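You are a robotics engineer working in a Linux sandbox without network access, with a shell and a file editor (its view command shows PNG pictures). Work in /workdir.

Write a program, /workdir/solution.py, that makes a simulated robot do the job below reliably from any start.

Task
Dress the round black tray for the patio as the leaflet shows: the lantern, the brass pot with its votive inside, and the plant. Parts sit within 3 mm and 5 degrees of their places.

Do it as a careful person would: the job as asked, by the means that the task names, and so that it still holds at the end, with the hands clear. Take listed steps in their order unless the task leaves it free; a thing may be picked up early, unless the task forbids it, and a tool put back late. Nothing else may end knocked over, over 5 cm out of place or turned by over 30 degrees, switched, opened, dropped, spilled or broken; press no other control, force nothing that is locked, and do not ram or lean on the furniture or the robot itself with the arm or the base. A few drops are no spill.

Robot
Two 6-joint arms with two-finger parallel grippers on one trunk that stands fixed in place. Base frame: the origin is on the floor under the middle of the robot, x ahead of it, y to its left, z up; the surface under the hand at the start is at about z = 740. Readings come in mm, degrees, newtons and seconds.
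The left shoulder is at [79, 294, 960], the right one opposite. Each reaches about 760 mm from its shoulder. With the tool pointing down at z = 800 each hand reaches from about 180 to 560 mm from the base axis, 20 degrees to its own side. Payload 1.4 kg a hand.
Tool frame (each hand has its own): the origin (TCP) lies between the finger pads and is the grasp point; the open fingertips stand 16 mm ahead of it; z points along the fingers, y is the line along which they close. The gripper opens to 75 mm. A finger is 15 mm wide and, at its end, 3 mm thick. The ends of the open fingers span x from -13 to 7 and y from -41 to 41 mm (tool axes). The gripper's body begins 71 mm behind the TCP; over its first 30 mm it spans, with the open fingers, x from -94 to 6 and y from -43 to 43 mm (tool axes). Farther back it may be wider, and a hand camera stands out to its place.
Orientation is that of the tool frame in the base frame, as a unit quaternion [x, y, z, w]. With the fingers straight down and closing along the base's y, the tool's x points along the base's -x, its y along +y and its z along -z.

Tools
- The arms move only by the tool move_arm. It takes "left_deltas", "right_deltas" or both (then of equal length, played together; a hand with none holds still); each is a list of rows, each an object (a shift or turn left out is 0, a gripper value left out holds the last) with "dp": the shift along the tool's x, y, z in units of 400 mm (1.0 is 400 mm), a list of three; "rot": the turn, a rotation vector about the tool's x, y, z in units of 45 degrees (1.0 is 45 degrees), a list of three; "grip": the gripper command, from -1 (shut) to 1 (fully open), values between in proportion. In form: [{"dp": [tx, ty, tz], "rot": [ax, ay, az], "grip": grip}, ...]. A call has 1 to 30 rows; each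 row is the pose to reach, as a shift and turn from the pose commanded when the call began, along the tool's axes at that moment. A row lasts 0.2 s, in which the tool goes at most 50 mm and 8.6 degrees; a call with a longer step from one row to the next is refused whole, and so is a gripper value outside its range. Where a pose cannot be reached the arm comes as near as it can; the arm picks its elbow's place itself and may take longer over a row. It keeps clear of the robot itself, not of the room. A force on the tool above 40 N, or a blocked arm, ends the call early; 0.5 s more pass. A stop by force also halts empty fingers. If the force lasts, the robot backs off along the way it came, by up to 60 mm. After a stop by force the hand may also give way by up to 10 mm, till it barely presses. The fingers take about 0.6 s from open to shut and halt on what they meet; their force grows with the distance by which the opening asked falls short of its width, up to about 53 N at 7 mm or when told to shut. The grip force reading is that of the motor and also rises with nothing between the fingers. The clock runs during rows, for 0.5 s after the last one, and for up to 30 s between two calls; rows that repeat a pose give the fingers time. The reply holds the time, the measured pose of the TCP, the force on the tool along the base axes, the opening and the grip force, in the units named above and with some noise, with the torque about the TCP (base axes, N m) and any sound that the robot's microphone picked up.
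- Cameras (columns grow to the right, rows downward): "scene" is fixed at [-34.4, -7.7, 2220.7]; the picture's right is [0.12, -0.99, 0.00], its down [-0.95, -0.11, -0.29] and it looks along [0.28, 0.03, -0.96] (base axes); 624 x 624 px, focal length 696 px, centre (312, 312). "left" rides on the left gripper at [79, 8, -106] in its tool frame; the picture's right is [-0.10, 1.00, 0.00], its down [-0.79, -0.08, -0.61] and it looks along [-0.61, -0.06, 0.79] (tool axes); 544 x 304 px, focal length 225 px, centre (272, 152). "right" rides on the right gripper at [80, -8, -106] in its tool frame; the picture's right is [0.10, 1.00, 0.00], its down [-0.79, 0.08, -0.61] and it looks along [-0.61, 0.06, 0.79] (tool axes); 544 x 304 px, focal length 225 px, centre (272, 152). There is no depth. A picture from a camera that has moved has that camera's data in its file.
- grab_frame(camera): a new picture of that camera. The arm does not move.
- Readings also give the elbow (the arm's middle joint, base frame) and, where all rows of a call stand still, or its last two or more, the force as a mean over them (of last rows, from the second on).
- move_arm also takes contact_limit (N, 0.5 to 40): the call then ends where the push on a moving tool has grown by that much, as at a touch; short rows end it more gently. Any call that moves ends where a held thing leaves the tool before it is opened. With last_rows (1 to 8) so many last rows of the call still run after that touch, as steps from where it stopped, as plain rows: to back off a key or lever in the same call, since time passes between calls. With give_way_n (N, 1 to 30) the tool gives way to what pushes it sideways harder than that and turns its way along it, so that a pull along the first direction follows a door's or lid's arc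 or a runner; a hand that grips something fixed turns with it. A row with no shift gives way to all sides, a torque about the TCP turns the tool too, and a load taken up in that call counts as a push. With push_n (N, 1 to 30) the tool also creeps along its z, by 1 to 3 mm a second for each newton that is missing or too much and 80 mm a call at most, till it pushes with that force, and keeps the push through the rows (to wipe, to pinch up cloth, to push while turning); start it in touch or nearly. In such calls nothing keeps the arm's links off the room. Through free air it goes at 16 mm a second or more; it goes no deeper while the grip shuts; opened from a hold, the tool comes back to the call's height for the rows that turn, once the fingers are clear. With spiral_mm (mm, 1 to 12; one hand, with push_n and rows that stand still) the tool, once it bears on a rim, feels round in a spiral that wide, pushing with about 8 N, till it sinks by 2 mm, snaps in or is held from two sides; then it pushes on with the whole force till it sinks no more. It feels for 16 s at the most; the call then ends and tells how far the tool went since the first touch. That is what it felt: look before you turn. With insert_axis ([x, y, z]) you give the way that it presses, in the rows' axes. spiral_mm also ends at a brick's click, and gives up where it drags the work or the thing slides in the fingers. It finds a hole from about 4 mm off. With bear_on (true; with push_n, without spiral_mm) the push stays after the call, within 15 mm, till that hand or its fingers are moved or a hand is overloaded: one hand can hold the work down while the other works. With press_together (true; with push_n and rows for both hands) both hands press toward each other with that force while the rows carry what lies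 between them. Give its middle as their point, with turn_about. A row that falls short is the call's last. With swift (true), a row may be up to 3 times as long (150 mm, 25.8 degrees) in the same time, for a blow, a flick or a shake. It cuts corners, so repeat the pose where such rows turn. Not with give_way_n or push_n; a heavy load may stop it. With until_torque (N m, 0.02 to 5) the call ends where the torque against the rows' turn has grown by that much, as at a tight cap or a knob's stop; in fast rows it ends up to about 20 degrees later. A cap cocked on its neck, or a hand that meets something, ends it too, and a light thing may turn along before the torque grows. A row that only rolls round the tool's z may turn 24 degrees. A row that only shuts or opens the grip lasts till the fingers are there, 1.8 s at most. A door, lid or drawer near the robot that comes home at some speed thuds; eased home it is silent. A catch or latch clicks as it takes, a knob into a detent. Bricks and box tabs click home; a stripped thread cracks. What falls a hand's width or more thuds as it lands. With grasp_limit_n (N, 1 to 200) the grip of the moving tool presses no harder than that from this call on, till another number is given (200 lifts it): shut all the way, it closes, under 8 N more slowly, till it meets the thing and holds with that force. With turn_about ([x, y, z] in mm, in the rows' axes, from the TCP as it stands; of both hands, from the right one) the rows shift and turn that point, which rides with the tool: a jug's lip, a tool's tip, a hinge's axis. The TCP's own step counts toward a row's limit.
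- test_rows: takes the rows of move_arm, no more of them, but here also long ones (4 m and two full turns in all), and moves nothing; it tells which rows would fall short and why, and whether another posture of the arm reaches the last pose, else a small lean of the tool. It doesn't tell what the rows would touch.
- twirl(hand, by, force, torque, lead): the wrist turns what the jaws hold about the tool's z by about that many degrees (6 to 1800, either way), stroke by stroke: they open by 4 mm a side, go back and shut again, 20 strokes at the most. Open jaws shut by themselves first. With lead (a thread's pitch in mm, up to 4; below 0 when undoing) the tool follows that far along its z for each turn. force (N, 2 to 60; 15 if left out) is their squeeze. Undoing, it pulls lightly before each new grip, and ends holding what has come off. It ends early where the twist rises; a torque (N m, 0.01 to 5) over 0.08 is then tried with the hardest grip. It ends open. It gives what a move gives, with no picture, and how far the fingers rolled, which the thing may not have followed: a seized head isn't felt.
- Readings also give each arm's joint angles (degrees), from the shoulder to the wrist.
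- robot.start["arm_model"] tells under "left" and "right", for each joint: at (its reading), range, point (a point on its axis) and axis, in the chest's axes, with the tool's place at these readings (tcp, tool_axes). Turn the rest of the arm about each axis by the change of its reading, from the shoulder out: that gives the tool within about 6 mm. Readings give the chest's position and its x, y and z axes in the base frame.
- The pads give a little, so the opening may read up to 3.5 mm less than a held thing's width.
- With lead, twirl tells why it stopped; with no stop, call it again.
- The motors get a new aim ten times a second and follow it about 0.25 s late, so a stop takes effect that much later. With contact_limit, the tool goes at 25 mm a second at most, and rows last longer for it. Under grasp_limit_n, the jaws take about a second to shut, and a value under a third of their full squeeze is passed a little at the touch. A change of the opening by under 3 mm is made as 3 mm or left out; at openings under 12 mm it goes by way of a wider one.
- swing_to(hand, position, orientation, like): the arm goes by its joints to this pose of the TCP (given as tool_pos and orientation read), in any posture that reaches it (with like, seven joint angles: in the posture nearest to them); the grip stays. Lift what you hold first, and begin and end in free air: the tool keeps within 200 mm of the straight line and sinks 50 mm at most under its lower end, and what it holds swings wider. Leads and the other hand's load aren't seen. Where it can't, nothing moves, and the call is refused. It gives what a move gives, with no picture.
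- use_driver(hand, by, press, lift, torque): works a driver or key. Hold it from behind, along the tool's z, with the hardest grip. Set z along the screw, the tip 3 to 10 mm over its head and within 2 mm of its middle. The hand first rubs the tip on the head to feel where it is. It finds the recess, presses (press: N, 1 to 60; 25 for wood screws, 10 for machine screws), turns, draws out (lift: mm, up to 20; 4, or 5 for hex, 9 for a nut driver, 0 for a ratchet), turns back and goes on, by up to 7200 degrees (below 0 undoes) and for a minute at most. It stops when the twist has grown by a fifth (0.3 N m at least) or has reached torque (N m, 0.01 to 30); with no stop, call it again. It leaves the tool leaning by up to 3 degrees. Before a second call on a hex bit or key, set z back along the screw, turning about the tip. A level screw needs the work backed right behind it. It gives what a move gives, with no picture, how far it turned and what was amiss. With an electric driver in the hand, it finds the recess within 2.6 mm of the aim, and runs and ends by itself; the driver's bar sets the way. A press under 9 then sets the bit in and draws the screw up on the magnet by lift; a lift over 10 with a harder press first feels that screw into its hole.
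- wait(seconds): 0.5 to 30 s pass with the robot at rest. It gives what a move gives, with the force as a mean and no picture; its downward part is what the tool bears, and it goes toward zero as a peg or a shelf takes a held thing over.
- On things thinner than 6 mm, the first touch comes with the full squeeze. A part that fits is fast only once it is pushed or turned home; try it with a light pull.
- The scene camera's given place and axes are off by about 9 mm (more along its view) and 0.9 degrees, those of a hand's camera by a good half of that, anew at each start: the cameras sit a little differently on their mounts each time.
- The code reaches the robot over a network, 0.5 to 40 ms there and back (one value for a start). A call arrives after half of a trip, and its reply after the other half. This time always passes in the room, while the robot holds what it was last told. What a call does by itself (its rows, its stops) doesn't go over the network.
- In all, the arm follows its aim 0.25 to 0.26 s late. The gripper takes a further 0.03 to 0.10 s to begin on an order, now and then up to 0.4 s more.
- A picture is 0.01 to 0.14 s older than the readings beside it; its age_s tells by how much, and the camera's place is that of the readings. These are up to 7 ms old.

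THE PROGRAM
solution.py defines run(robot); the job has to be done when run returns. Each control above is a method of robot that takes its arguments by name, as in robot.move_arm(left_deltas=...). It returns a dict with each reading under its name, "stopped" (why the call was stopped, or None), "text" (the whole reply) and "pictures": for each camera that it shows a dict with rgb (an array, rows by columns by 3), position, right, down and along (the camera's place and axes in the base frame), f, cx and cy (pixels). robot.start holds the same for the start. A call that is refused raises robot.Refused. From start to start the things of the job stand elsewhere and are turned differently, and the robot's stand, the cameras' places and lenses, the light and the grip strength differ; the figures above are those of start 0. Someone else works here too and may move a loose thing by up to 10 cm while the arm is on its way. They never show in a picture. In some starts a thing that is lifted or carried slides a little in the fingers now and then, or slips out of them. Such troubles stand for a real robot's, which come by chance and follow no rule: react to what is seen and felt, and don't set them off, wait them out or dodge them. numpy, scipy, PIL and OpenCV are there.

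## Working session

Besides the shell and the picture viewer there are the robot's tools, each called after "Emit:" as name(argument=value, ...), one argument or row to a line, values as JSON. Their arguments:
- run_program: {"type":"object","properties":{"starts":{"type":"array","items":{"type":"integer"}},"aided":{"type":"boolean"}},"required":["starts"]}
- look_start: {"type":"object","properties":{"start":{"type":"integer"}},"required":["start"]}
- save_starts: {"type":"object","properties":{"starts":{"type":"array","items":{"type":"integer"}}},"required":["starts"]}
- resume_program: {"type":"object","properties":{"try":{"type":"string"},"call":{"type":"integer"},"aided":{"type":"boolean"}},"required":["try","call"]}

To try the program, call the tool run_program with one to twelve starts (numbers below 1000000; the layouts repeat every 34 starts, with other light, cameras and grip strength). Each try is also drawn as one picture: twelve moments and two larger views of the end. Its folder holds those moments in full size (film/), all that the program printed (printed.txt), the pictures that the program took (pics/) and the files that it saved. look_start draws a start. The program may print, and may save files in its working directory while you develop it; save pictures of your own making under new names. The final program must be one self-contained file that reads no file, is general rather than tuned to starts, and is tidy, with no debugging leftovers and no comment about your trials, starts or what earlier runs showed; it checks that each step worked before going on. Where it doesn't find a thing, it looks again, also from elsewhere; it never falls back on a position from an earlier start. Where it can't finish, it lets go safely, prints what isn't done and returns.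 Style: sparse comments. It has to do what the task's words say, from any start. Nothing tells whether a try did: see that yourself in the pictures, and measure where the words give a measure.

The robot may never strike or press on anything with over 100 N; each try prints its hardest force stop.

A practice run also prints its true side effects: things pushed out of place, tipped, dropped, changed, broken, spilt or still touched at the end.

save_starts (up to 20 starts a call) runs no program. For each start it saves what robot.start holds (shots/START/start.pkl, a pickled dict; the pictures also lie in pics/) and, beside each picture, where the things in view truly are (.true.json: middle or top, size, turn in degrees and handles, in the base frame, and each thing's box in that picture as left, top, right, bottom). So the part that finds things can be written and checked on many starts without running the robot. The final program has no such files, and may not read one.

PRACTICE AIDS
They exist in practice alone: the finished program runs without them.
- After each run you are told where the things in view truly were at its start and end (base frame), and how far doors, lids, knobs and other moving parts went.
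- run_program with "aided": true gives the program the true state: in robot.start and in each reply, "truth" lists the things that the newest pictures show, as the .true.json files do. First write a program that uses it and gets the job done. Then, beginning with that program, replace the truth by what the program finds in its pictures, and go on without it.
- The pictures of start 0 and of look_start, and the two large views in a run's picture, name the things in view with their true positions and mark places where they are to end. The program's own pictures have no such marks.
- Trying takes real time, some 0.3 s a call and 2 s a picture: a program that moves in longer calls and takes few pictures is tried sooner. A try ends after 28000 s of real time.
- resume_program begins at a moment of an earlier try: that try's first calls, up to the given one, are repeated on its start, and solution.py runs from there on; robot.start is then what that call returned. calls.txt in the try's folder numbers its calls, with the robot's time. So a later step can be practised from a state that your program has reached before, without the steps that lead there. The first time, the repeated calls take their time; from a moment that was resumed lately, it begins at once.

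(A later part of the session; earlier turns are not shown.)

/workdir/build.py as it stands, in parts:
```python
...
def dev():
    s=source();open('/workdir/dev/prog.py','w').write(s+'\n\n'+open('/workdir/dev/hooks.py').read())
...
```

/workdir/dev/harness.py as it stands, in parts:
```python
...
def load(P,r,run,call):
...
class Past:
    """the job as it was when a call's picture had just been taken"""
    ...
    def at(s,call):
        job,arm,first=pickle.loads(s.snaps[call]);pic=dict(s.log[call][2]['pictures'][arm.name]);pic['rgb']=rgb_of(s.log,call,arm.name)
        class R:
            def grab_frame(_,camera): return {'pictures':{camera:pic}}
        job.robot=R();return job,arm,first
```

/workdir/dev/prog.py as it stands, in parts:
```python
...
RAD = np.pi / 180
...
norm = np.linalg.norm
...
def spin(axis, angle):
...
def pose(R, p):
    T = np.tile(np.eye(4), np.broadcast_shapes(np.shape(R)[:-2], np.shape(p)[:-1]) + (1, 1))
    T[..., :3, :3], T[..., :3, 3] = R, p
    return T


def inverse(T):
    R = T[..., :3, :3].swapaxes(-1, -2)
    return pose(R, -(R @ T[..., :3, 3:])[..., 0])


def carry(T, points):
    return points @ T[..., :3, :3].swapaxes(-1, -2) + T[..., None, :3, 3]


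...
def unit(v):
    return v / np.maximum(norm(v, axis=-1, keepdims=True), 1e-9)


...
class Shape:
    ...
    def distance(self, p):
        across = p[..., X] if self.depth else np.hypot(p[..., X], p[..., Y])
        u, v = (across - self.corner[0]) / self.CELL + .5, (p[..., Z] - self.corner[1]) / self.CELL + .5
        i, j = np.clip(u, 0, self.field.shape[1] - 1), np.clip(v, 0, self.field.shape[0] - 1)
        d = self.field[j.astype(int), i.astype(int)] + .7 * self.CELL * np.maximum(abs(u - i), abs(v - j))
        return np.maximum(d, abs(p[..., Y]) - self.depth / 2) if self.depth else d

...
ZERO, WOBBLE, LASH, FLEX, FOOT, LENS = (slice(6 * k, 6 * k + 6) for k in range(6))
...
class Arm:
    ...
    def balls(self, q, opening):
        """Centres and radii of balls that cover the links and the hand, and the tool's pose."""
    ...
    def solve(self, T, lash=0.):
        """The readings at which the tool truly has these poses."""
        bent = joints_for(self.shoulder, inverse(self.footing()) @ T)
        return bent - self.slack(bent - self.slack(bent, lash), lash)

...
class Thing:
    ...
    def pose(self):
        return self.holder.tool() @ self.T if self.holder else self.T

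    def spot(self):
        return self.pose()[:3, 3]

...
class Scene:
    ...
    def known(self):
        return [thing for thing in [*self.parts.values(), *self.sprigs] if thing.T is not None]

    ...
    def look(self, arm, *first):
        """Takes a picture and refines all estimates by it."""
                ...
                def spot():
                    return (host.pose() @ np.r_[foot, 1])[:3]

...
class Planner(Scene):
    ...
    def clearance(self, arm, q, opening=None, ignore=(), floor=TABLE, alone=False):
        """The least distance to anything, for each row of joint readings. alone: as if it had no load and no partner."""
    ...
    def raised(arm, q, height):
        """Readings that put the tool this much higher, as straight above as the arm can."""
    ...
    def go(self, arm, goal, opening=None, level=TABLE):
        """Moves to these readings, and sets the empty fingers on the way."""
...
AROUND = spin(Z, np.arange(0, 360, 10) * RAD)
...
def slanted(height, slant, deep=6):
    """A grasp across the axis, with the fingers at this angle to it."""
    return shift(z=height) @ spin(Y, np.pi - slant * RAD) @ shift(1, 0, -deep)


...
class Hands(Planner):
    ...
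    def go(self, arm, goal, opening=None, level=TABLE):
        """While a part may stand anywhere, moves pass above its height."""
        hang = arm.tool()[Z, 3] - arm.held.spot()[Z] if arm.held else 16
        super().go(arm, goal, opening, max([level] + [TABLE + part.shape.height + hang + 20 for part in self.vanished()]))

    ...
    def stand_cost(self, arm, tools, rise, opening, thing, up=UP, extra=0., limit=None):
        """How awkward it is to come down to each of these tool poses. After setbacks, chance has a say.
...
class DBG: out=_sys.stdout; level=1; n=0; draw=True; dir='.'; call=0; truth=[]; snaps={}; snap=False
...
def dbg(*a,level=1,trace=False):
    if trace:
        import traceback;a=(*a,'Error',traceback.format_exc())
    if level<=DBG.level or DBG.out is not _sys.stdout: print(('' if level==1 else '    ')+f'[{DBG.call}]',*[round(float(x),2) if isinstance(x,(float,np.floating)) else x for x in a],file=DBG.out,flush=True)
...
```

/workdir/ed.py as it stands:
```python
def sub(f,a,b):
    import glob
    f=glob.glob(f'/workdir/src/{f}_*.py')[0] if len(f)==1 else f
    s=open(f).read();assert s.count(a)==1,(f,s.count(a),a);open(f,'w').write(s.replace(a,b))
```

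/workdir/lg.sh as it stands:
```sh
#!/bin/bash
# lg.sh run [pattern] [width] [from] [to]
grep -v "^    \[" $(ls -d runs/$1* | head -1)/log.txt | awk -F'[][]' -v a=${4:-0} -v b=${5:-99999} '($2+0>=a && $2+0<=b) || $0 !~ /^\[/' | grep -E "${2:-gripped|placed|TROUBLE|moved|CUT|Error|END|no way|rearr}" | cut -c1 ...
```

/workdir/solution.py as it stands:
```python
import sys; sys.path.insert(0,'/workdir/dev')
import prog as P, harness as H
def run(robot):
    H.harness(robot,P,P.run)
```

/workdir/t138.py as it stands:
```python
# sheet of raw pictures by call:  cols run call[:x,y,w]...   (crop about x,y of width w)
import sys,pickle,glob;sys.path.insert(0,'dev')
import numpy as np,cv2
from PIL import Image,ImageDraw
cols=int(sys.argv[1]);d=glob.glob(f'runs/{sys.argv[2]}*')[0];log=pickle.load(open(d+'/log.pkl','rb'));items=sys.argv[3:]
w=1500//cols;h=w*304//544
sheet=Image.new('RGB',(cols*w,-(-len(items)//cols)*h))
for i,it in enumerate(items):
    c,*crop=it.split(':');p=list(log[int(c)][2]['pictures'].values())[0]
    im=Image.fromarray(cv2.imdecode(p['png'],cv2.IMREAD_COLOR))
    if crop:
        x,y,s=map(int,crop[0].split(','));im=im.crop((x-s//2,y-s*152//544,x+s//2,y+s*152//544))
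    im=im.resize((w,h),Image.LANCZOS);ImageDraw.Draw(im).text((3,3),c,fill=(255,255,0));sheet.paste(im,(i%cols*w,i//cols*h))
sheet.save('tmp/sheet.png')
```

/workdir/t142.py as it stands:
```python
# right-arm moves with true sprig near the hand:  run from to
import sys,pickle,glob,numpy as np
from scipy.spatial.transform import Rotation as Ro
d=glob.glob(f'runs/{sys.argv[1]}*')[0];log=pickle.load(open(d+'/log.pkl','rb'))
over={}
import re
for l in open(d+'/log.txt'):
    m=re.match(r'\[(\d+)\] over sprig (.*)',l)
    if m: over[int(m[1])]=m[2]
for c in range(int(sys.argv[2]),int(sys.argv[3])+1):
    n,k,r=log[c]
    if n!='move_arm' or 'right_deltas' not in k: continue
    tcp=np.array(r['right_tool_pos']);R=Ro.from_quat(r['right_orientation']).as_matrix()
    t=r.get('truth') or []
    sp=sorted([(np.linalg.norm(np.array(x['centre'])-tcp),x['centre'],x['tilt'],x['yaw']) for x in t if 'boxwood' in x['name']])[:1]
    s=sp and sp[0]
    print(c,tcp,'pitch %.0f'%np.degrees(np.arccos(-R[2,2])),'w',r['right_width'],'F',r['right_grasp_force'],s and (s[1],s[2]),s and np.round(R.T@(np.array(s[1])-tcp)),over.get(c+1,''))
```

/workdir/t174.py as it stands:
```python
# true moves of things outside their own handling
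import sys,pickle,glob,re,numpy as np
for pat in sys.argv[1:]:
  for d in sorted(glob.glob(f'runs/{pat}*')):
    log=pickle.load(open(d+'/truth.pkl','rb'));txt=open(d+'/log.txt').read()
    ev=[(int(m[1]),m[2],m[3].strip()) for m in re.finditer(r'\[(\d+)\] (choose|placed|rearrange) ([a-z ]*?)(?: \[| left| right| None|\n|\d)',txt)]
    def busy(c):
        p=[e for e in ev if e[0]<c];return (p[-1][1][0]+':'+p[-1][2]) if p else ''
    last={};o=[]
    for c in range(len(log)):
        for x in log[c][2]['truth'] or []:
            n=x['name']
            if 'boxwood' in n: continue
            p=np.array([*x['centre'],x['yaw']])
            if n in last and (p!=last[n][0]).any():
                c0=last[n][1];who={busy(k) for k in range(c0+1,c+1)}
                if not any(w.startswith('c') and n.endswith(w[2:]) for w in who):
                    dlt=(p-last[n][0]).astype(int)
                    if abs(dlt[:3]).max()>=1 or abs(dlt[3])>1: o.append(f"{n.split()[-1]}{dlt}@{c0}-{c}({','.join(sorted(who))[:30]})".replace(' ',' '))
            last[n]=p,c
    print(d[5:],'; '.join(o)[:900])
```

```bash
cd /workdir && sed -i "s/if 'boxwood' in n: continue/if 'boxwood' in n or 'post' in n: continue/" t174.py && python t174.py 049 043 048 | sed 's/\[ /[/g; s/  / /g' | cut -c1-330
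```

```text
049_start329 planter[1 0 0 0]@203-204(c:candle); base[1 0 0 0]@205-206(c:candle)
049_start388 planter[1 -2 0 0]@112-113(c:pot); pot[1 0 0 0]@164-165(c:votive); base[1 0 0 0]@237-238(c:sleeve); candle[1 0 0 0]@237-238(c:sleeve); sleeve[-1 -1 0 0]@517-518(c:sprig); lid[-1 0 1 0]@517-518(c:sprig); base[-1 0 0 0]@518-519(c:sprig); lid[1 0 -1 0]@518-519(c:sprig); planter[1 1 0 0]@583-584(c:sprig)
049_start422 planter[1 -1 0 0]@106-107(c:pot); base[0 -1 0 0]@203-204(c:candle)
049_start442 pot[0 -1 0 0]@213-214(c:votive)
049_start445 candle[0 -1 0 0]@268-269(c:sleeve)
049_start448 base[-1 0 0 0]@177-178(c:candle); tray[0 -1 0 0]@214-215(c:sleeve); pot[1 0 0 0]@250-251(c:pot lid)
049_start452 planter[1 -1 0 0]@106-107(c:pot); pot[0 -1 0 0]@162-163(c:votive); base[1 0 0 -1]@249-250(c:sleeve); candle[1 0 0 0]@252-253(c:sleeve); pot[1 0 0 0]@291-292(c:pot lid)
049_start453 
049_start454 pot[0 -1 0 0]@311-312(c:pot lid); votive[1 0 0 0]@311-312(c:pot lid); pot[1 0 0 0]@313-314(c:pot lid); votive[0 -1 0 0]@313-314(c:pot lid); candle[1 0 0 0]@322-323(c:pot lid); votive[1 0 0 0]@322-323(c:pot lid)
049_start456 candle[1 0 0 0]@236-237(c:sleeve); base[0 1 0 0]@294-295(c:candle); base[0 -1 0 0]@352-353(c:sleeve)
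043_start408 finial[0 70 0 0]@226-226(); finial[ 0 -70  0  0]@226-227(c:candle); finial[0 70 0 0]@262-263(c:sleeve); finial[ 0 -70  0  0]@264-265(c:sleeve); candle[-1 0 0 0]@280-281(c:sleeve)
043_start409 base[0 -1 0 0]@222-223(c:votive); pot[1 0 0 0]@222-223(c:votive); pot[0 -1 0 0]@224-225(c:votive); pot[1 0 1 0]@226-227(c:votive); pot[0 0 -1 -1]@227-228(c:votive); base[0 1 0 0]@254-255(c:candle); candle[0 -1 0 0]@306-307(c:sleeve)
043_start410 candle[0 -1 0 0]@221-222(c:sleeve)
043_start411 pot[-1 0 0 0]@221-222(c:votive)
043_start413 pot[1 1 0 0]@160-161(c:votive); base[0 -1 0 0]@232-233(c:sleeve); votive[0 1 0 0]@265-266(c:pot lid)
043_start414 base[-1 0 0 0]@231-232(c:candle); tray[0 -1 0 0]@335-336(c:lantern lid); tray[0 1 0 0]@497-498(c:sprig)
043_start416 pot[0 -1 0 0]@224-225(c:votive); pot[0 -1 0 0]@238-239(c:votive); base[1 0 0 0]@325-326(c:sleeve)
043_start419 candle[0 -1 0 1]@275-276(c:sleeve); base[1 0 0 0]@276-277(c:sleeve)
043_start427 base[-1 1 0 0]@206-207(c:candle); base[1 0 0 0]@247-248(c:sleeve); pot[3 -2 0 -1]@286-287(c:pot lid); votive[3 -1 0 -1]@286-287(c:pot lid); votive[0 -1 0 0]@288-289(c:pot lid); pot[-1 0 0 0]@308-309(c:pot lid); pot[0 -1 0 0]@327-328(c:votive); pot[1 0 0 0]@474-475(c:pot lid); block[0 -1 0 0]@754-755(c:sprig)
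043_start431 pot[1 -1 0 0]@191-192(c:votive); base[1 0 0 0]@341-342(c:candle); planter[1 -1 0 0]@382-383(c:sleeve); candle[1 0 0 0]@383-384(c:sleeve); votive[0 1 0 0]@419-420(c:pot lid); planter[0 1 0 0]@419-420(c:pot lid)
048_start422 base[1 0 0 0]@294-295(c:sleeve); base[-1 0 0 0]@309-310(c:sleeve); base[1 0 0 0]@312-313(c:sleeve); pot[1 0 0 0]@345-346(c:pot lid); planter[0 1 0 0]@460-461(c:sprig); planter[0 -1 0 0]@538-539(c:sprig); planter[0 1 0 0]@539-540(c:sprig); planter[0 -1 0 0]@616-617(c:sprig); planter[0 1 0 0]@693-694(c:sprig); planter
048_start454 sleeve[-3 1 0 0]@183-184(c:candle); pot[4 -1 0 0]@306-307(c:pot lid); votive[3 -1 0 0]@306-307(c:pot lid); votive[1 -1 0 -1]@308-309(c:pot lid); votive[0 1 0 1]@315-316(c:pot lid); votive[0 -1 0 0]@328-329(c:pot lid); votive[0 1 0 -1]@329-330(c:pot lid); votive[0 -1 0 0]@342-343(c:pot lid); pot[1 0 0 0]@505-506(c:vo
048_start456 candle[1 0 0 1]@251-252(c:sleeve); base[1 0 0 0]@252-253(c:sleeve); candle[0 -1 0 0]@252-253(c:sleeve); candle[0 1 0 0]@289-290(c:pot lid); candle[0 -1 0 0]@315-316(c:lantern lid); candle[0 1 0 0]@689-690(c:sprig)
048_start457 base[0 -1 0 0]@314-315(c:sleeve); candle[0 -1 0 0]@314-315(c:sleeve)
```

```bash
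cd /workdir && ./lg.sh 049_start388 'nudge|release|over sprig|placed|turned' 160 505 528; python t142.py 049_start388 508 522; echo; ./lg.sh 049_start388 'nudge|release|over sprig|placed' 160 572 596; python t142.py 049_start388 578 588; python t138.py 3 049_start388 514 516 518 520 523 584
```

```text
[505] over sprig [ 0.86 -0.52 26.45] 0.12
[505] turned 0.32
[507] over sprig [ 0.12 -0.27 13.05] 0.06
[508] release 50
[514] nudge -3.5 [-4.13  0.53 -1.12]
[516] nudge -1.1 [-1.2  -0.8   0.51]
[518] nudge -0.2 [ 0.49  0.1  -0.19]
[522] placed sprig
508 [ 441.2 -113.2  886. ] pitch 54 w 35.5 F 9.2 ([445.0, -111.0, 858.0], 3) [21. -2. 19.] 
509 [ 441.6 -112.6  886.9] pitch 54 w 50.5 F 0.0 ([446.0, -111.0, 858.0], 3) [22. -3. 19.] 
510 [ 429.7 -149.5  911.6] pitch 50 w 50.5 F 0.1 ([446.0, -111.0, 858.0], 3) [15. -0. 66.] 
511 [ 429.1 -148.8  911. ] pitch 50 w 32.5 F 0.1 ([446.0, -111.0, 858.0], 3) [15. -1. 66.] 
513 [ 432.3 -136.4  910.2] pitch 51 w 32.5 F 0.1 ([446.0, -109.0, 858.0], 2) [21. -2. 57.] 
515 [ 434.5 -134.1  912. ] pitch 51 w 32.5 F 0.1 ([447.0, -107.0, 858.0], 0) [23. -1. 57.] 
517 [ 434.2 -132.   912.6] pitch 51 w 32.5 F 0.0 ([447.0, -107.0, 858.0], 1) [25. -2. 56.] 
519 [ 434.1 -132.   912.6] pitch 51 w 44.5 F 0.0 ([448.0, -107.0, 858.0], 1) [24. -3. 57.] 
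520 [ 428.4 -152.1  929.8] pitch 51 w 44.5 F 0.0 ([448.0, -107.0, 858.0], 1) [24. -1. 84.] 

[573] over sprig [-4.12  3.91 65.69] 0.83
[575] over sprig [-4.9   5.65 49.62] 0.43
[577] over sprig [-0.73 -0.47 42.98] 0.07
[579] over sprig [-0.09 -0.27 54.02] 0.06
[581] over sprig [ 0.29  0.07 26.25] 0.24
[583] over sprig [ 0.91  0.36 13.76] 0.19
[584] release 50
[590] nudge -3.5 [-4.47 -1.03 -2.05]
[592] nudge -1.1 [-1.15 -0.1  -0.04]
[594] nudge -0.2 [-0.25  0.32 -0.01]
578 [389.3 -52.  930.1] pitch 50 w 36.0 F 8.3 ([397.0, -60.0, 898.0], 0) [ 21. -12.  24.] [-0.09 -0.27 54.02] 0.06
580 [389.4 -51.  902.6] pitch 50 w 36.0 F 8.0 ([397.0, -60.0, 870.0], 0) [ 22. -13.  24.] [ 0.29  0.07 26.25] 0.24
582 [390.2 -50.7 890.2] pitch 50 w 36.0 F 8.0 ([398.0, -59.0, 858.0], 0) [ 21. -12.  24.] [ 0.91  0.36 13.76] 0.19
584 [393.3 -48.  889.3] pitch 56 w 36.2 F 9.5 ([401.0, -57.0, 858.0], 4) [ 23. -13.  21.] 
585 [394.1 -49.8 888.3] pitch 56 w 50.2 F 0.0 ([400.0, -58.0, 858.0], 3) [ 23. -12.  19.] 
586 [350.2 -64.1 916.4] pitch 50 w 50.2 F 0.0 ([400.0, -58.0, 858.0], 3) [ 12. -14.  75.] 
587 [350.4 -65.5 915.6] pitch 50 w 32.2 F 0.1 ([400.0, -58.0, 858.0], 3) [ 11. -12.  75.] Traceback (most recent call last):
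  File "/workdir/t138.py", line 9, in <module>
    c,*crop=it.split(':');p=list(log[int(c)][2]['pictures'].values())[0]
                            ~~~~~~~~~~~~~~~~~~~~~~~~~~~~~~~~~~~~~~~~~^^^
IndexError: list index out of range
```

```bash
cd /workdir && cat > t175.py <<'EOF'
import sys;sys.path.insert(0,'/workdir/dev')
from prog import *
import harness as H
DBG.level=0;DBG.draw=False
p=H.Past(sys.argv[1])
for c in sorted(p.snaps):
    if int(sys.argv[2])<=c<=int(sys.argv[3]):
        job,arm,first=p.at(c);o=''
        for a in job.arms:
            cen,rad,T=a.balls(a.q,a.width)
            d={t.name:(t.shape.distance(carry(inverse(t.pose()),cen))-rad) for t in job.known()}
            n=sorted(d,key=lambda k:d[k].min())[:2];o+=f' | {a.name} {T[:3,3].round()} '+' '.join(f'{k}:{d[k].min():.0f}(ball {d[k].argmin()})' for k in n)
        t={x['name']:(x['centre'],x['tilt']) for x in p.log[c][2]['truth'] or [] if x['name'] in('lattice sleeve','lantern lid','lantern base')}
        print(c,o,list(t.values()))
EOF
OMP_NUM_THREADS=1 python t175.py 049_start388 500 526
```

```text
501  | left [421. -26. 945.] lantern lid:19(ball 37) sleeve:23(ball 37) | right [ 446. -113.  917.] sprig:14(ball 28) planter:54(ball 95) [([485.0, 50.0, 759.0], 0), ([484.0, 50.0, 827.0], 0), ([483.0, 49.0, 916.0], 0)]
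503  | left [422. -26. 945.] lantern lid:19(ball 37) sleeve:23(ball 37) | right [ 446. -113.  918.] sprig:14(ball 28) planter:55(ball 95) [([485.0, 50.0, 759.0], 0), ([484.0, 50.0, 827.0], 0), ([483.0, 49.0, 916.0], 0)]
505  | left [422. -26. 945.] lantern lid:18(ball 37) sleeve:23(ball 37) | right [ 446. -112.  903.] sprig:12(ball 28) planter:44(ball 95) [([485.0, 50.0, 759.0], 0), ([484.0, 50.0, 827.0], 0), ([483.0, 49.0, 916.0], 0)]
507  | left [422. -26. 945.] lantern lid:18(ball 37) sleeve:23(ball 37) | right [ 446. -112.  890.] sprig:13(ball 28) planter:33(ball 95) [([485.0, 50.0, 759.0], 0), ([484.0, 50.0, 827.0], 0), ([483.0, 49.0, 916.0], 0)]
512  | left [423. -26. 946.] lantern lid:19(ball 37) sleeve:22(ball 37) | right [ 432. -152.  904.] planter:45(ball 31) sprig:51(ball 28) [([485.0, 50.0, 759.0], 0), ([484.0, 50.0, 827.0], 0), ([483.0, 49.0, 916.0], 0)]
514  | left [423. -26. 946.] lantern lid:18(ball 37) sleeve:22(ball 37) | right [ 435. -140.  903.] sprig:42(ball 28) planter:45(ball 94) [([485.0, 50.0, 759.0], 0), ([484.0, 50.0, 827.0], 0), ([483.0, 49.0, 916.0], 0)]
516  | left [423. -26. 946.] lantern lid:18(ball 37) sleeve:22(ball 37) | right [ 438. -138.  904.] sprig:40(ball 28) planter:46(ball 94) [([485.0, 50.0, 759.0], 0), ([484.0, 50.0, 827.0], 0), ([483.0, 49.0, 916.0], 0)]
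518  | left [423. -26. 946.] lantern lid:18(ball 37) sleeve:22(ball 37) | right [ 437. -136.  904.] sprig:38(ball 28) planter:46(ball 94) [([485.0, 50.0, 759.0], 0), ([483.0, 49.0, 827.0], 0), ([482.0, 49.0, 917.0], 0)]
521  | left [424. -26. 946.] lantern lid:18(ball 37) sleeve:22(ball 37) | right [ 431. -155.  922.] sprig:55(ball 28) planter:58(ball 31) [([484.0, 50.0, 759.0], 0), ([483.0, 49.0, 827.0], 0), ([483.0, 49.0, 916.0], 0)]
524  | left [ 139.  524. 1035.] tray:204(ball 0) pot:214(ball 0) | right [ 675. -238.  837.] leaflet:35(ball 127) sprig:81(ball 6) [([484.0, 50.0, 759.0], 0), ([483.0, 49.0, 827.0], 0), ([483.0, 49.0, 916.0], 0)]
526  | left [ 139.  524. 1035.] tray:204(ball 0) pot:214(ball 0) | right [ 676. -221.  829.] leaflet:22(ball 127) sprig:61(ball 6) [([484.0, 50.0, 759.0], 0), ([483.0, 49.0, 827.0], 0), ([483.0, 49.0, 916.0], 0)]
```

```bash
cd /workdir && python - <<'EOF'
from ed import sub
sub('f', """        \"\"\"Moves to these readings, and sets the empty fingers on the way.\"\"\"
""", """        \"\"\"Moves to these readings, and sets the empty fingers on the way, once they have room.\"\"\"
        if opening is not None and opening > arm.width + 3:
            higher = np.array([self.raised(arm, arm.q, height) for height in range(0, 100, 15)])
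            now, *wider = (self.clearance(arm, higher, width) for width in np.linspace(arm.width, opening, 3))
            if first := np.argmax(np.min(wider, 0) > np.minimum(now - 1, 12)):
                dbg('room to open', 15 * first, now[0], np.min(wider, 0)[0])
                self.go(arm, higher[first])
""")
EOF
sed -n 172,180p src/b_shapes.py; cat > t176.py <<'EOF'
import sys;sys.path.insert(0,'/workdir/dev')
import build;build.dev()
from prog import *
import harness as H
DBG.level=0;DBG.draw=False
p=H.Past('049_start454')
job,arm,first=p.at(689);s=first[0];job.look(arm,s)
T0=s.T.copy();inward=unit((arm.shoulder-s.spot())*[1,1,0]);out=[]
for opening in 70,60:
  for height in 106,112,118,124:
    for slant in 18,24,30,36:
      for deep in 8,14,20,26:
        for skew in 0,24,-24,42,-42,55,-55:
            g=slanted(height,slant,deep)@spin(Z,skew*RAD)
            c=job.stand_cost(arm,s.pose()@AROUND@g,55,opening,s)
            if np.isfinite(c).any():
                T=s.T@AROUND[c.argmin()]@g;tip=(AROUND[c.argmin()]@g)@[0,0,12,1]
                out.append((opening,height,slant,deep,skew,round(c.min(),1),'pad r %.0f h %.0f'%(norm(tip[:2]),tip[2]),'pitch %.0f incl %.0f'%(np.degrees(np.arccos(-T[2,2])),np.degrees(np.arcsin(T[2,1]))),round(arm.solve(T)[2]/RAD)))
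for o in out[:60]: print(*o)
EOF
OMP_NUM_THREADS=1 python t176.py
```

```text
        [(56.6, 96.7, PALE, IN, ALL), (51.1, 96.6, PALE, OUT, ALL)]
        + [(r, z, PALE, side, ALL, x, y) for x, y, z in HOLES for r, side in ((7.05, IN), (4.05, OUT))],
        paint=[(53.8, 97, 'white'), (12, 80, 'moss')], kg=.4, waist=49),
    'sprig': Shape(
        [(0, 0), (3.5, 2), (3.5, 62), (17, 72), (22, 90), (22, 118), (12, 136), (0, 138)],
        walls=[(3.5, 5, 3.5, 55, GREEN)], kg=.02, tip=True, give=4, waist=LEAVES),
    'block': Shape(
        [(-55, 0), (55, 0), (55, 40), (-55, 40)], depth=110,
        lines=outline([(55, 55, 40), (-55, 55, 40), (-55, -55, 40), (55, -55, 40), (55, 55, 40)], PALE),
60 118 36 26 42 5.1 pad r 9 h 129 pitch 59 incl -57 33
60 124 36 26 42 5.6 pad r 9 h 135 pitch 59 incl -57 38
60 124 36 26 55 5.4 pad r 9 h 135 pitch 59 incl -59 33
```

```bash
cd /workdir; cat > t177.py <<'EOF'
import sys,glob,pickle;sys.path.insert(0,'/workdir/dev')
from prog import *
np.set_printoptions(precision=3,suppress=True,linewidth=200)
for pat in sys.argv[1:]:
    E={'left':[],'right':[]};F={'left':[],'right':[]};S={'left':[],'right':[]}
    for d in sorted(glob.glob(f'runs/{pat}*')):
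        sn=pickle.load(open(d+'/snaps.pkl','rb'));job=pickle.loads(sn[max(sn)])[0]
        for a in job.arms:
            e=a.error.reshape(6,6)/RAD;e[4:,:3]*=RAD;E[a.name].append(e);F[a.name].append(a.friction.x)
            S[a.name].append((np.sqrt(np.diag(job.belief.P)[a.index])/RAD).reshape(6,6))
    for n in E:
        e=np.array(E[n]);f=np.array(F[n]);s=np.array(S[n])
        for k,name in enumerate('ZERO WOBBLE LASH FLEX FOOT LENS'.split()):
            if k in(0,1,5): continue
            print(pat,n,name,e[:,k].mean(0),'sd',e[:,k].std(0),*(['post',s[:,k].mean(0)] if k<4 else []))
        print('  friction mean',f.mean(0)[:24].reshape(4,6).round(2).tolist());print('  sd',f.std(0)[:24].reshape(4,6).round(2).tolist())
EOF
OMP_NUM_THREADS=1 python t177.py 049 043
```

```text
049 left LASH [-0.19  -0.101 -0.035 -0.068 -0.144 -0.094] sd [0.011 0.036 0.012 0.018 0.015 0.017] post [0.008 0.007 0.009 0.013 0.012 0.013]
049 left FLEX [0.    0.053 0.02  0.466 0.654 0.   ] sd [0.    0.013 0.02  0.079 0.159 0.   ] post [0.    0.007 0.024 0.073 0.138 0.   ]
049 left FOOT [ 6.337 -0.037 -1.35   0.068 -0.844  0.   ] sd [6.104 1.288 1.425 0.071 0.299 0.   ]
  friction mean [[0.0, 0.01, -0.05, 0.01, 0.03, -0.03], [0.39, 0.47, 0.33, 1.07, 0.98, 0.87], [0.0, -0.03, -0.04, -0.12, -0.47, 0.0], [0.0, 0.14, 0.15, 0.38, 0.09, 0.0]]
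  sd [[0.04, 0.09, 0.15, 0.14, 0.05, 0.06], [0.06, 0.06, 0.05, 0.11, 0.15, 0.08], [0.0, 0.01, 0.01, 0.18, 0.13, 0.0], [0.0, 0.01, 0.02, 0.09, 0.07, 0.0]]
049 right LASH [-0.196 -0.108 -0.033 -0.088 -0.144 -0.093] sd [0.01  0.03  0.006 0.017 0.015 0.016] post [0.006 0.006 0.007 0.01  0.01  0.012]
049 right FLEX [0.    0.048 0.007 0.639 0.793 0.   ] sd [0.    0.007 0.017 0.039 0.108 0.   ] post [0.    0.007 0.018 0.058 0.111 0.   ]
049 right FOOT [11.24   0.397 -1.831 -0.17  -1.018  0.   ] sd [6.752 1.496 1.623 0.094 0.301 0.   ]
  friction mean [[0.04, -0.1, 0.08, -0.06, -0.03, -0.0], [0.42, 0.51, 0.38, 1.06, 1.07, 0.83], [0.0, -0.03, -0.03, -0.01, -0.36, 0.0], [0.0, 0.13, 0.14, 0.33, 0.18, 0.0]]
  sd [[0.1, 0.1, 0.14, 0.2, 0.05, 0.07], [0.05, 0.07, 0.06, 0.09, 0.07, 0.05], [0.0, 0.01, 0.01, 0.06, 0.14, 0.0], [0.0, 0.01, 0.01, 0.08, 0.08, 0.0]]
043 left LASH [-0.2   -0.094 -0.05  -0.064 -0.145 -0.096] sd [0.014 0.023 0.013 0.02  0.016 0.017] post [0.008 0.007 0.01  0.014 0.011 0.013]
043 left FLEX [0.    0.051 0.022 0.455 0.673 0.   ] sd [0.    0.005 0.013 0.095 0.102 0.   ] post [0.    0.007 0.022 0.073 0.138 0.   ]
043 left FOOT [ 7.504 -0.555 -1.279  0.009 -0.753  0.   ] sd [5.239 1.326 0.947 0.144 0.388 0.   ]
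  friction mean [[0.02, -0.03, -0.02, 0.01, 0.04, -0.02], [0.39, 0.49, 0.33, 1.08, 0.97, 0.85], [0.0, -0.03, -0.04, -0.07, -0.51, 0.0], [0.0, 0.13, 0.16, 0.33, 0.16, 0.0]]
  sd [[0.06, 0.08, 0.12, 0.11, 0.07, 0.08], [0.04, 0.06, 0.06, 0.13, 0.1, 0.1], [0.0, 0.01, 0.01, 0.1, 0.08, 0.0], [0.0, 0.01, 0.01, 0.07, 0.07, 0.0]]
043 right LASH [-0.221 -0.098 -0.056 -0.076 -0.136 -0.104] sd [0.023 0.028 0.013 0.02  0.017 0.021] post [0.008 0.009 0.01  0.013 0.012 0.013]
043 right FLEX [0.    0.043 0.02  0.593 0.764 0.   ] sd [0.    0.009 0.012 0.067 0.128 0.   ] post [0.    0.007 0.019 0.059 0.112 0.   ]
043 right FOOT [ 8.411  0.18  -0.965 -0.134 -0.952  0.   ] sd [5.841 1.34  1.888 0.099 0.314 0.   ]
  friction mean [[-0.03, -0.03, -0.08, 0.13, 0.01, 0.01], [0.4, 0.49, 0.38, 1.13, 1.0, 0.79], [0.0, -0.03, -0.04, 0.01, -0.35, 0.0], [0.0, 0.14, 0.16, 0.37, 0.18, 0.0]]
  sd [[0.11, 0.08, 0.14, 0.13, 0.06, 0.05], [0.05, 0.04, 0.05, 0.13, 0.1, 0.08], [0.0, 0.01, 0.01, 0.04, 0.1, 0.0], [0.0, 0.01, 0.01, 0.06, 0.08, 0.0]]
```

```bash
cd /workdir && python - <<'EOF'
from ed import sub
sub('c', "np.array([-.17, -.07, -.03, -.07, -.09, -.08]) * RAD", "np.array([-.19, -.1, -.035, -.08, -.14, -.09]) * RAD")
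sub('c', "np.array([0, .07, .05, .7, 1., 0]) * RAD", "np.array([0, .05, .02, .6, .8, 0]) * RAD")
sub('c', "np.r_[np.zeros(6), .33, .45, .3, 1, 1, 1, 0, -.03, -.04, 0, -.5, 0, 0, .125, .16, .35, .1, 0, 0]", "np.r_[np.zeros(6), .39, .48, .34, 1.05, 1, .87, 0, -.03, -.04, 0, -.45, 0, 0, .135, .15, .35, .13, 0, 0]")
EOF
python build.py dev; OMP_NUM_THREADS=1 timeout 500 python t55.py 049_start456 2>&1 | tail -3
```

```text
start456 0 9 OK OK OK OK
```

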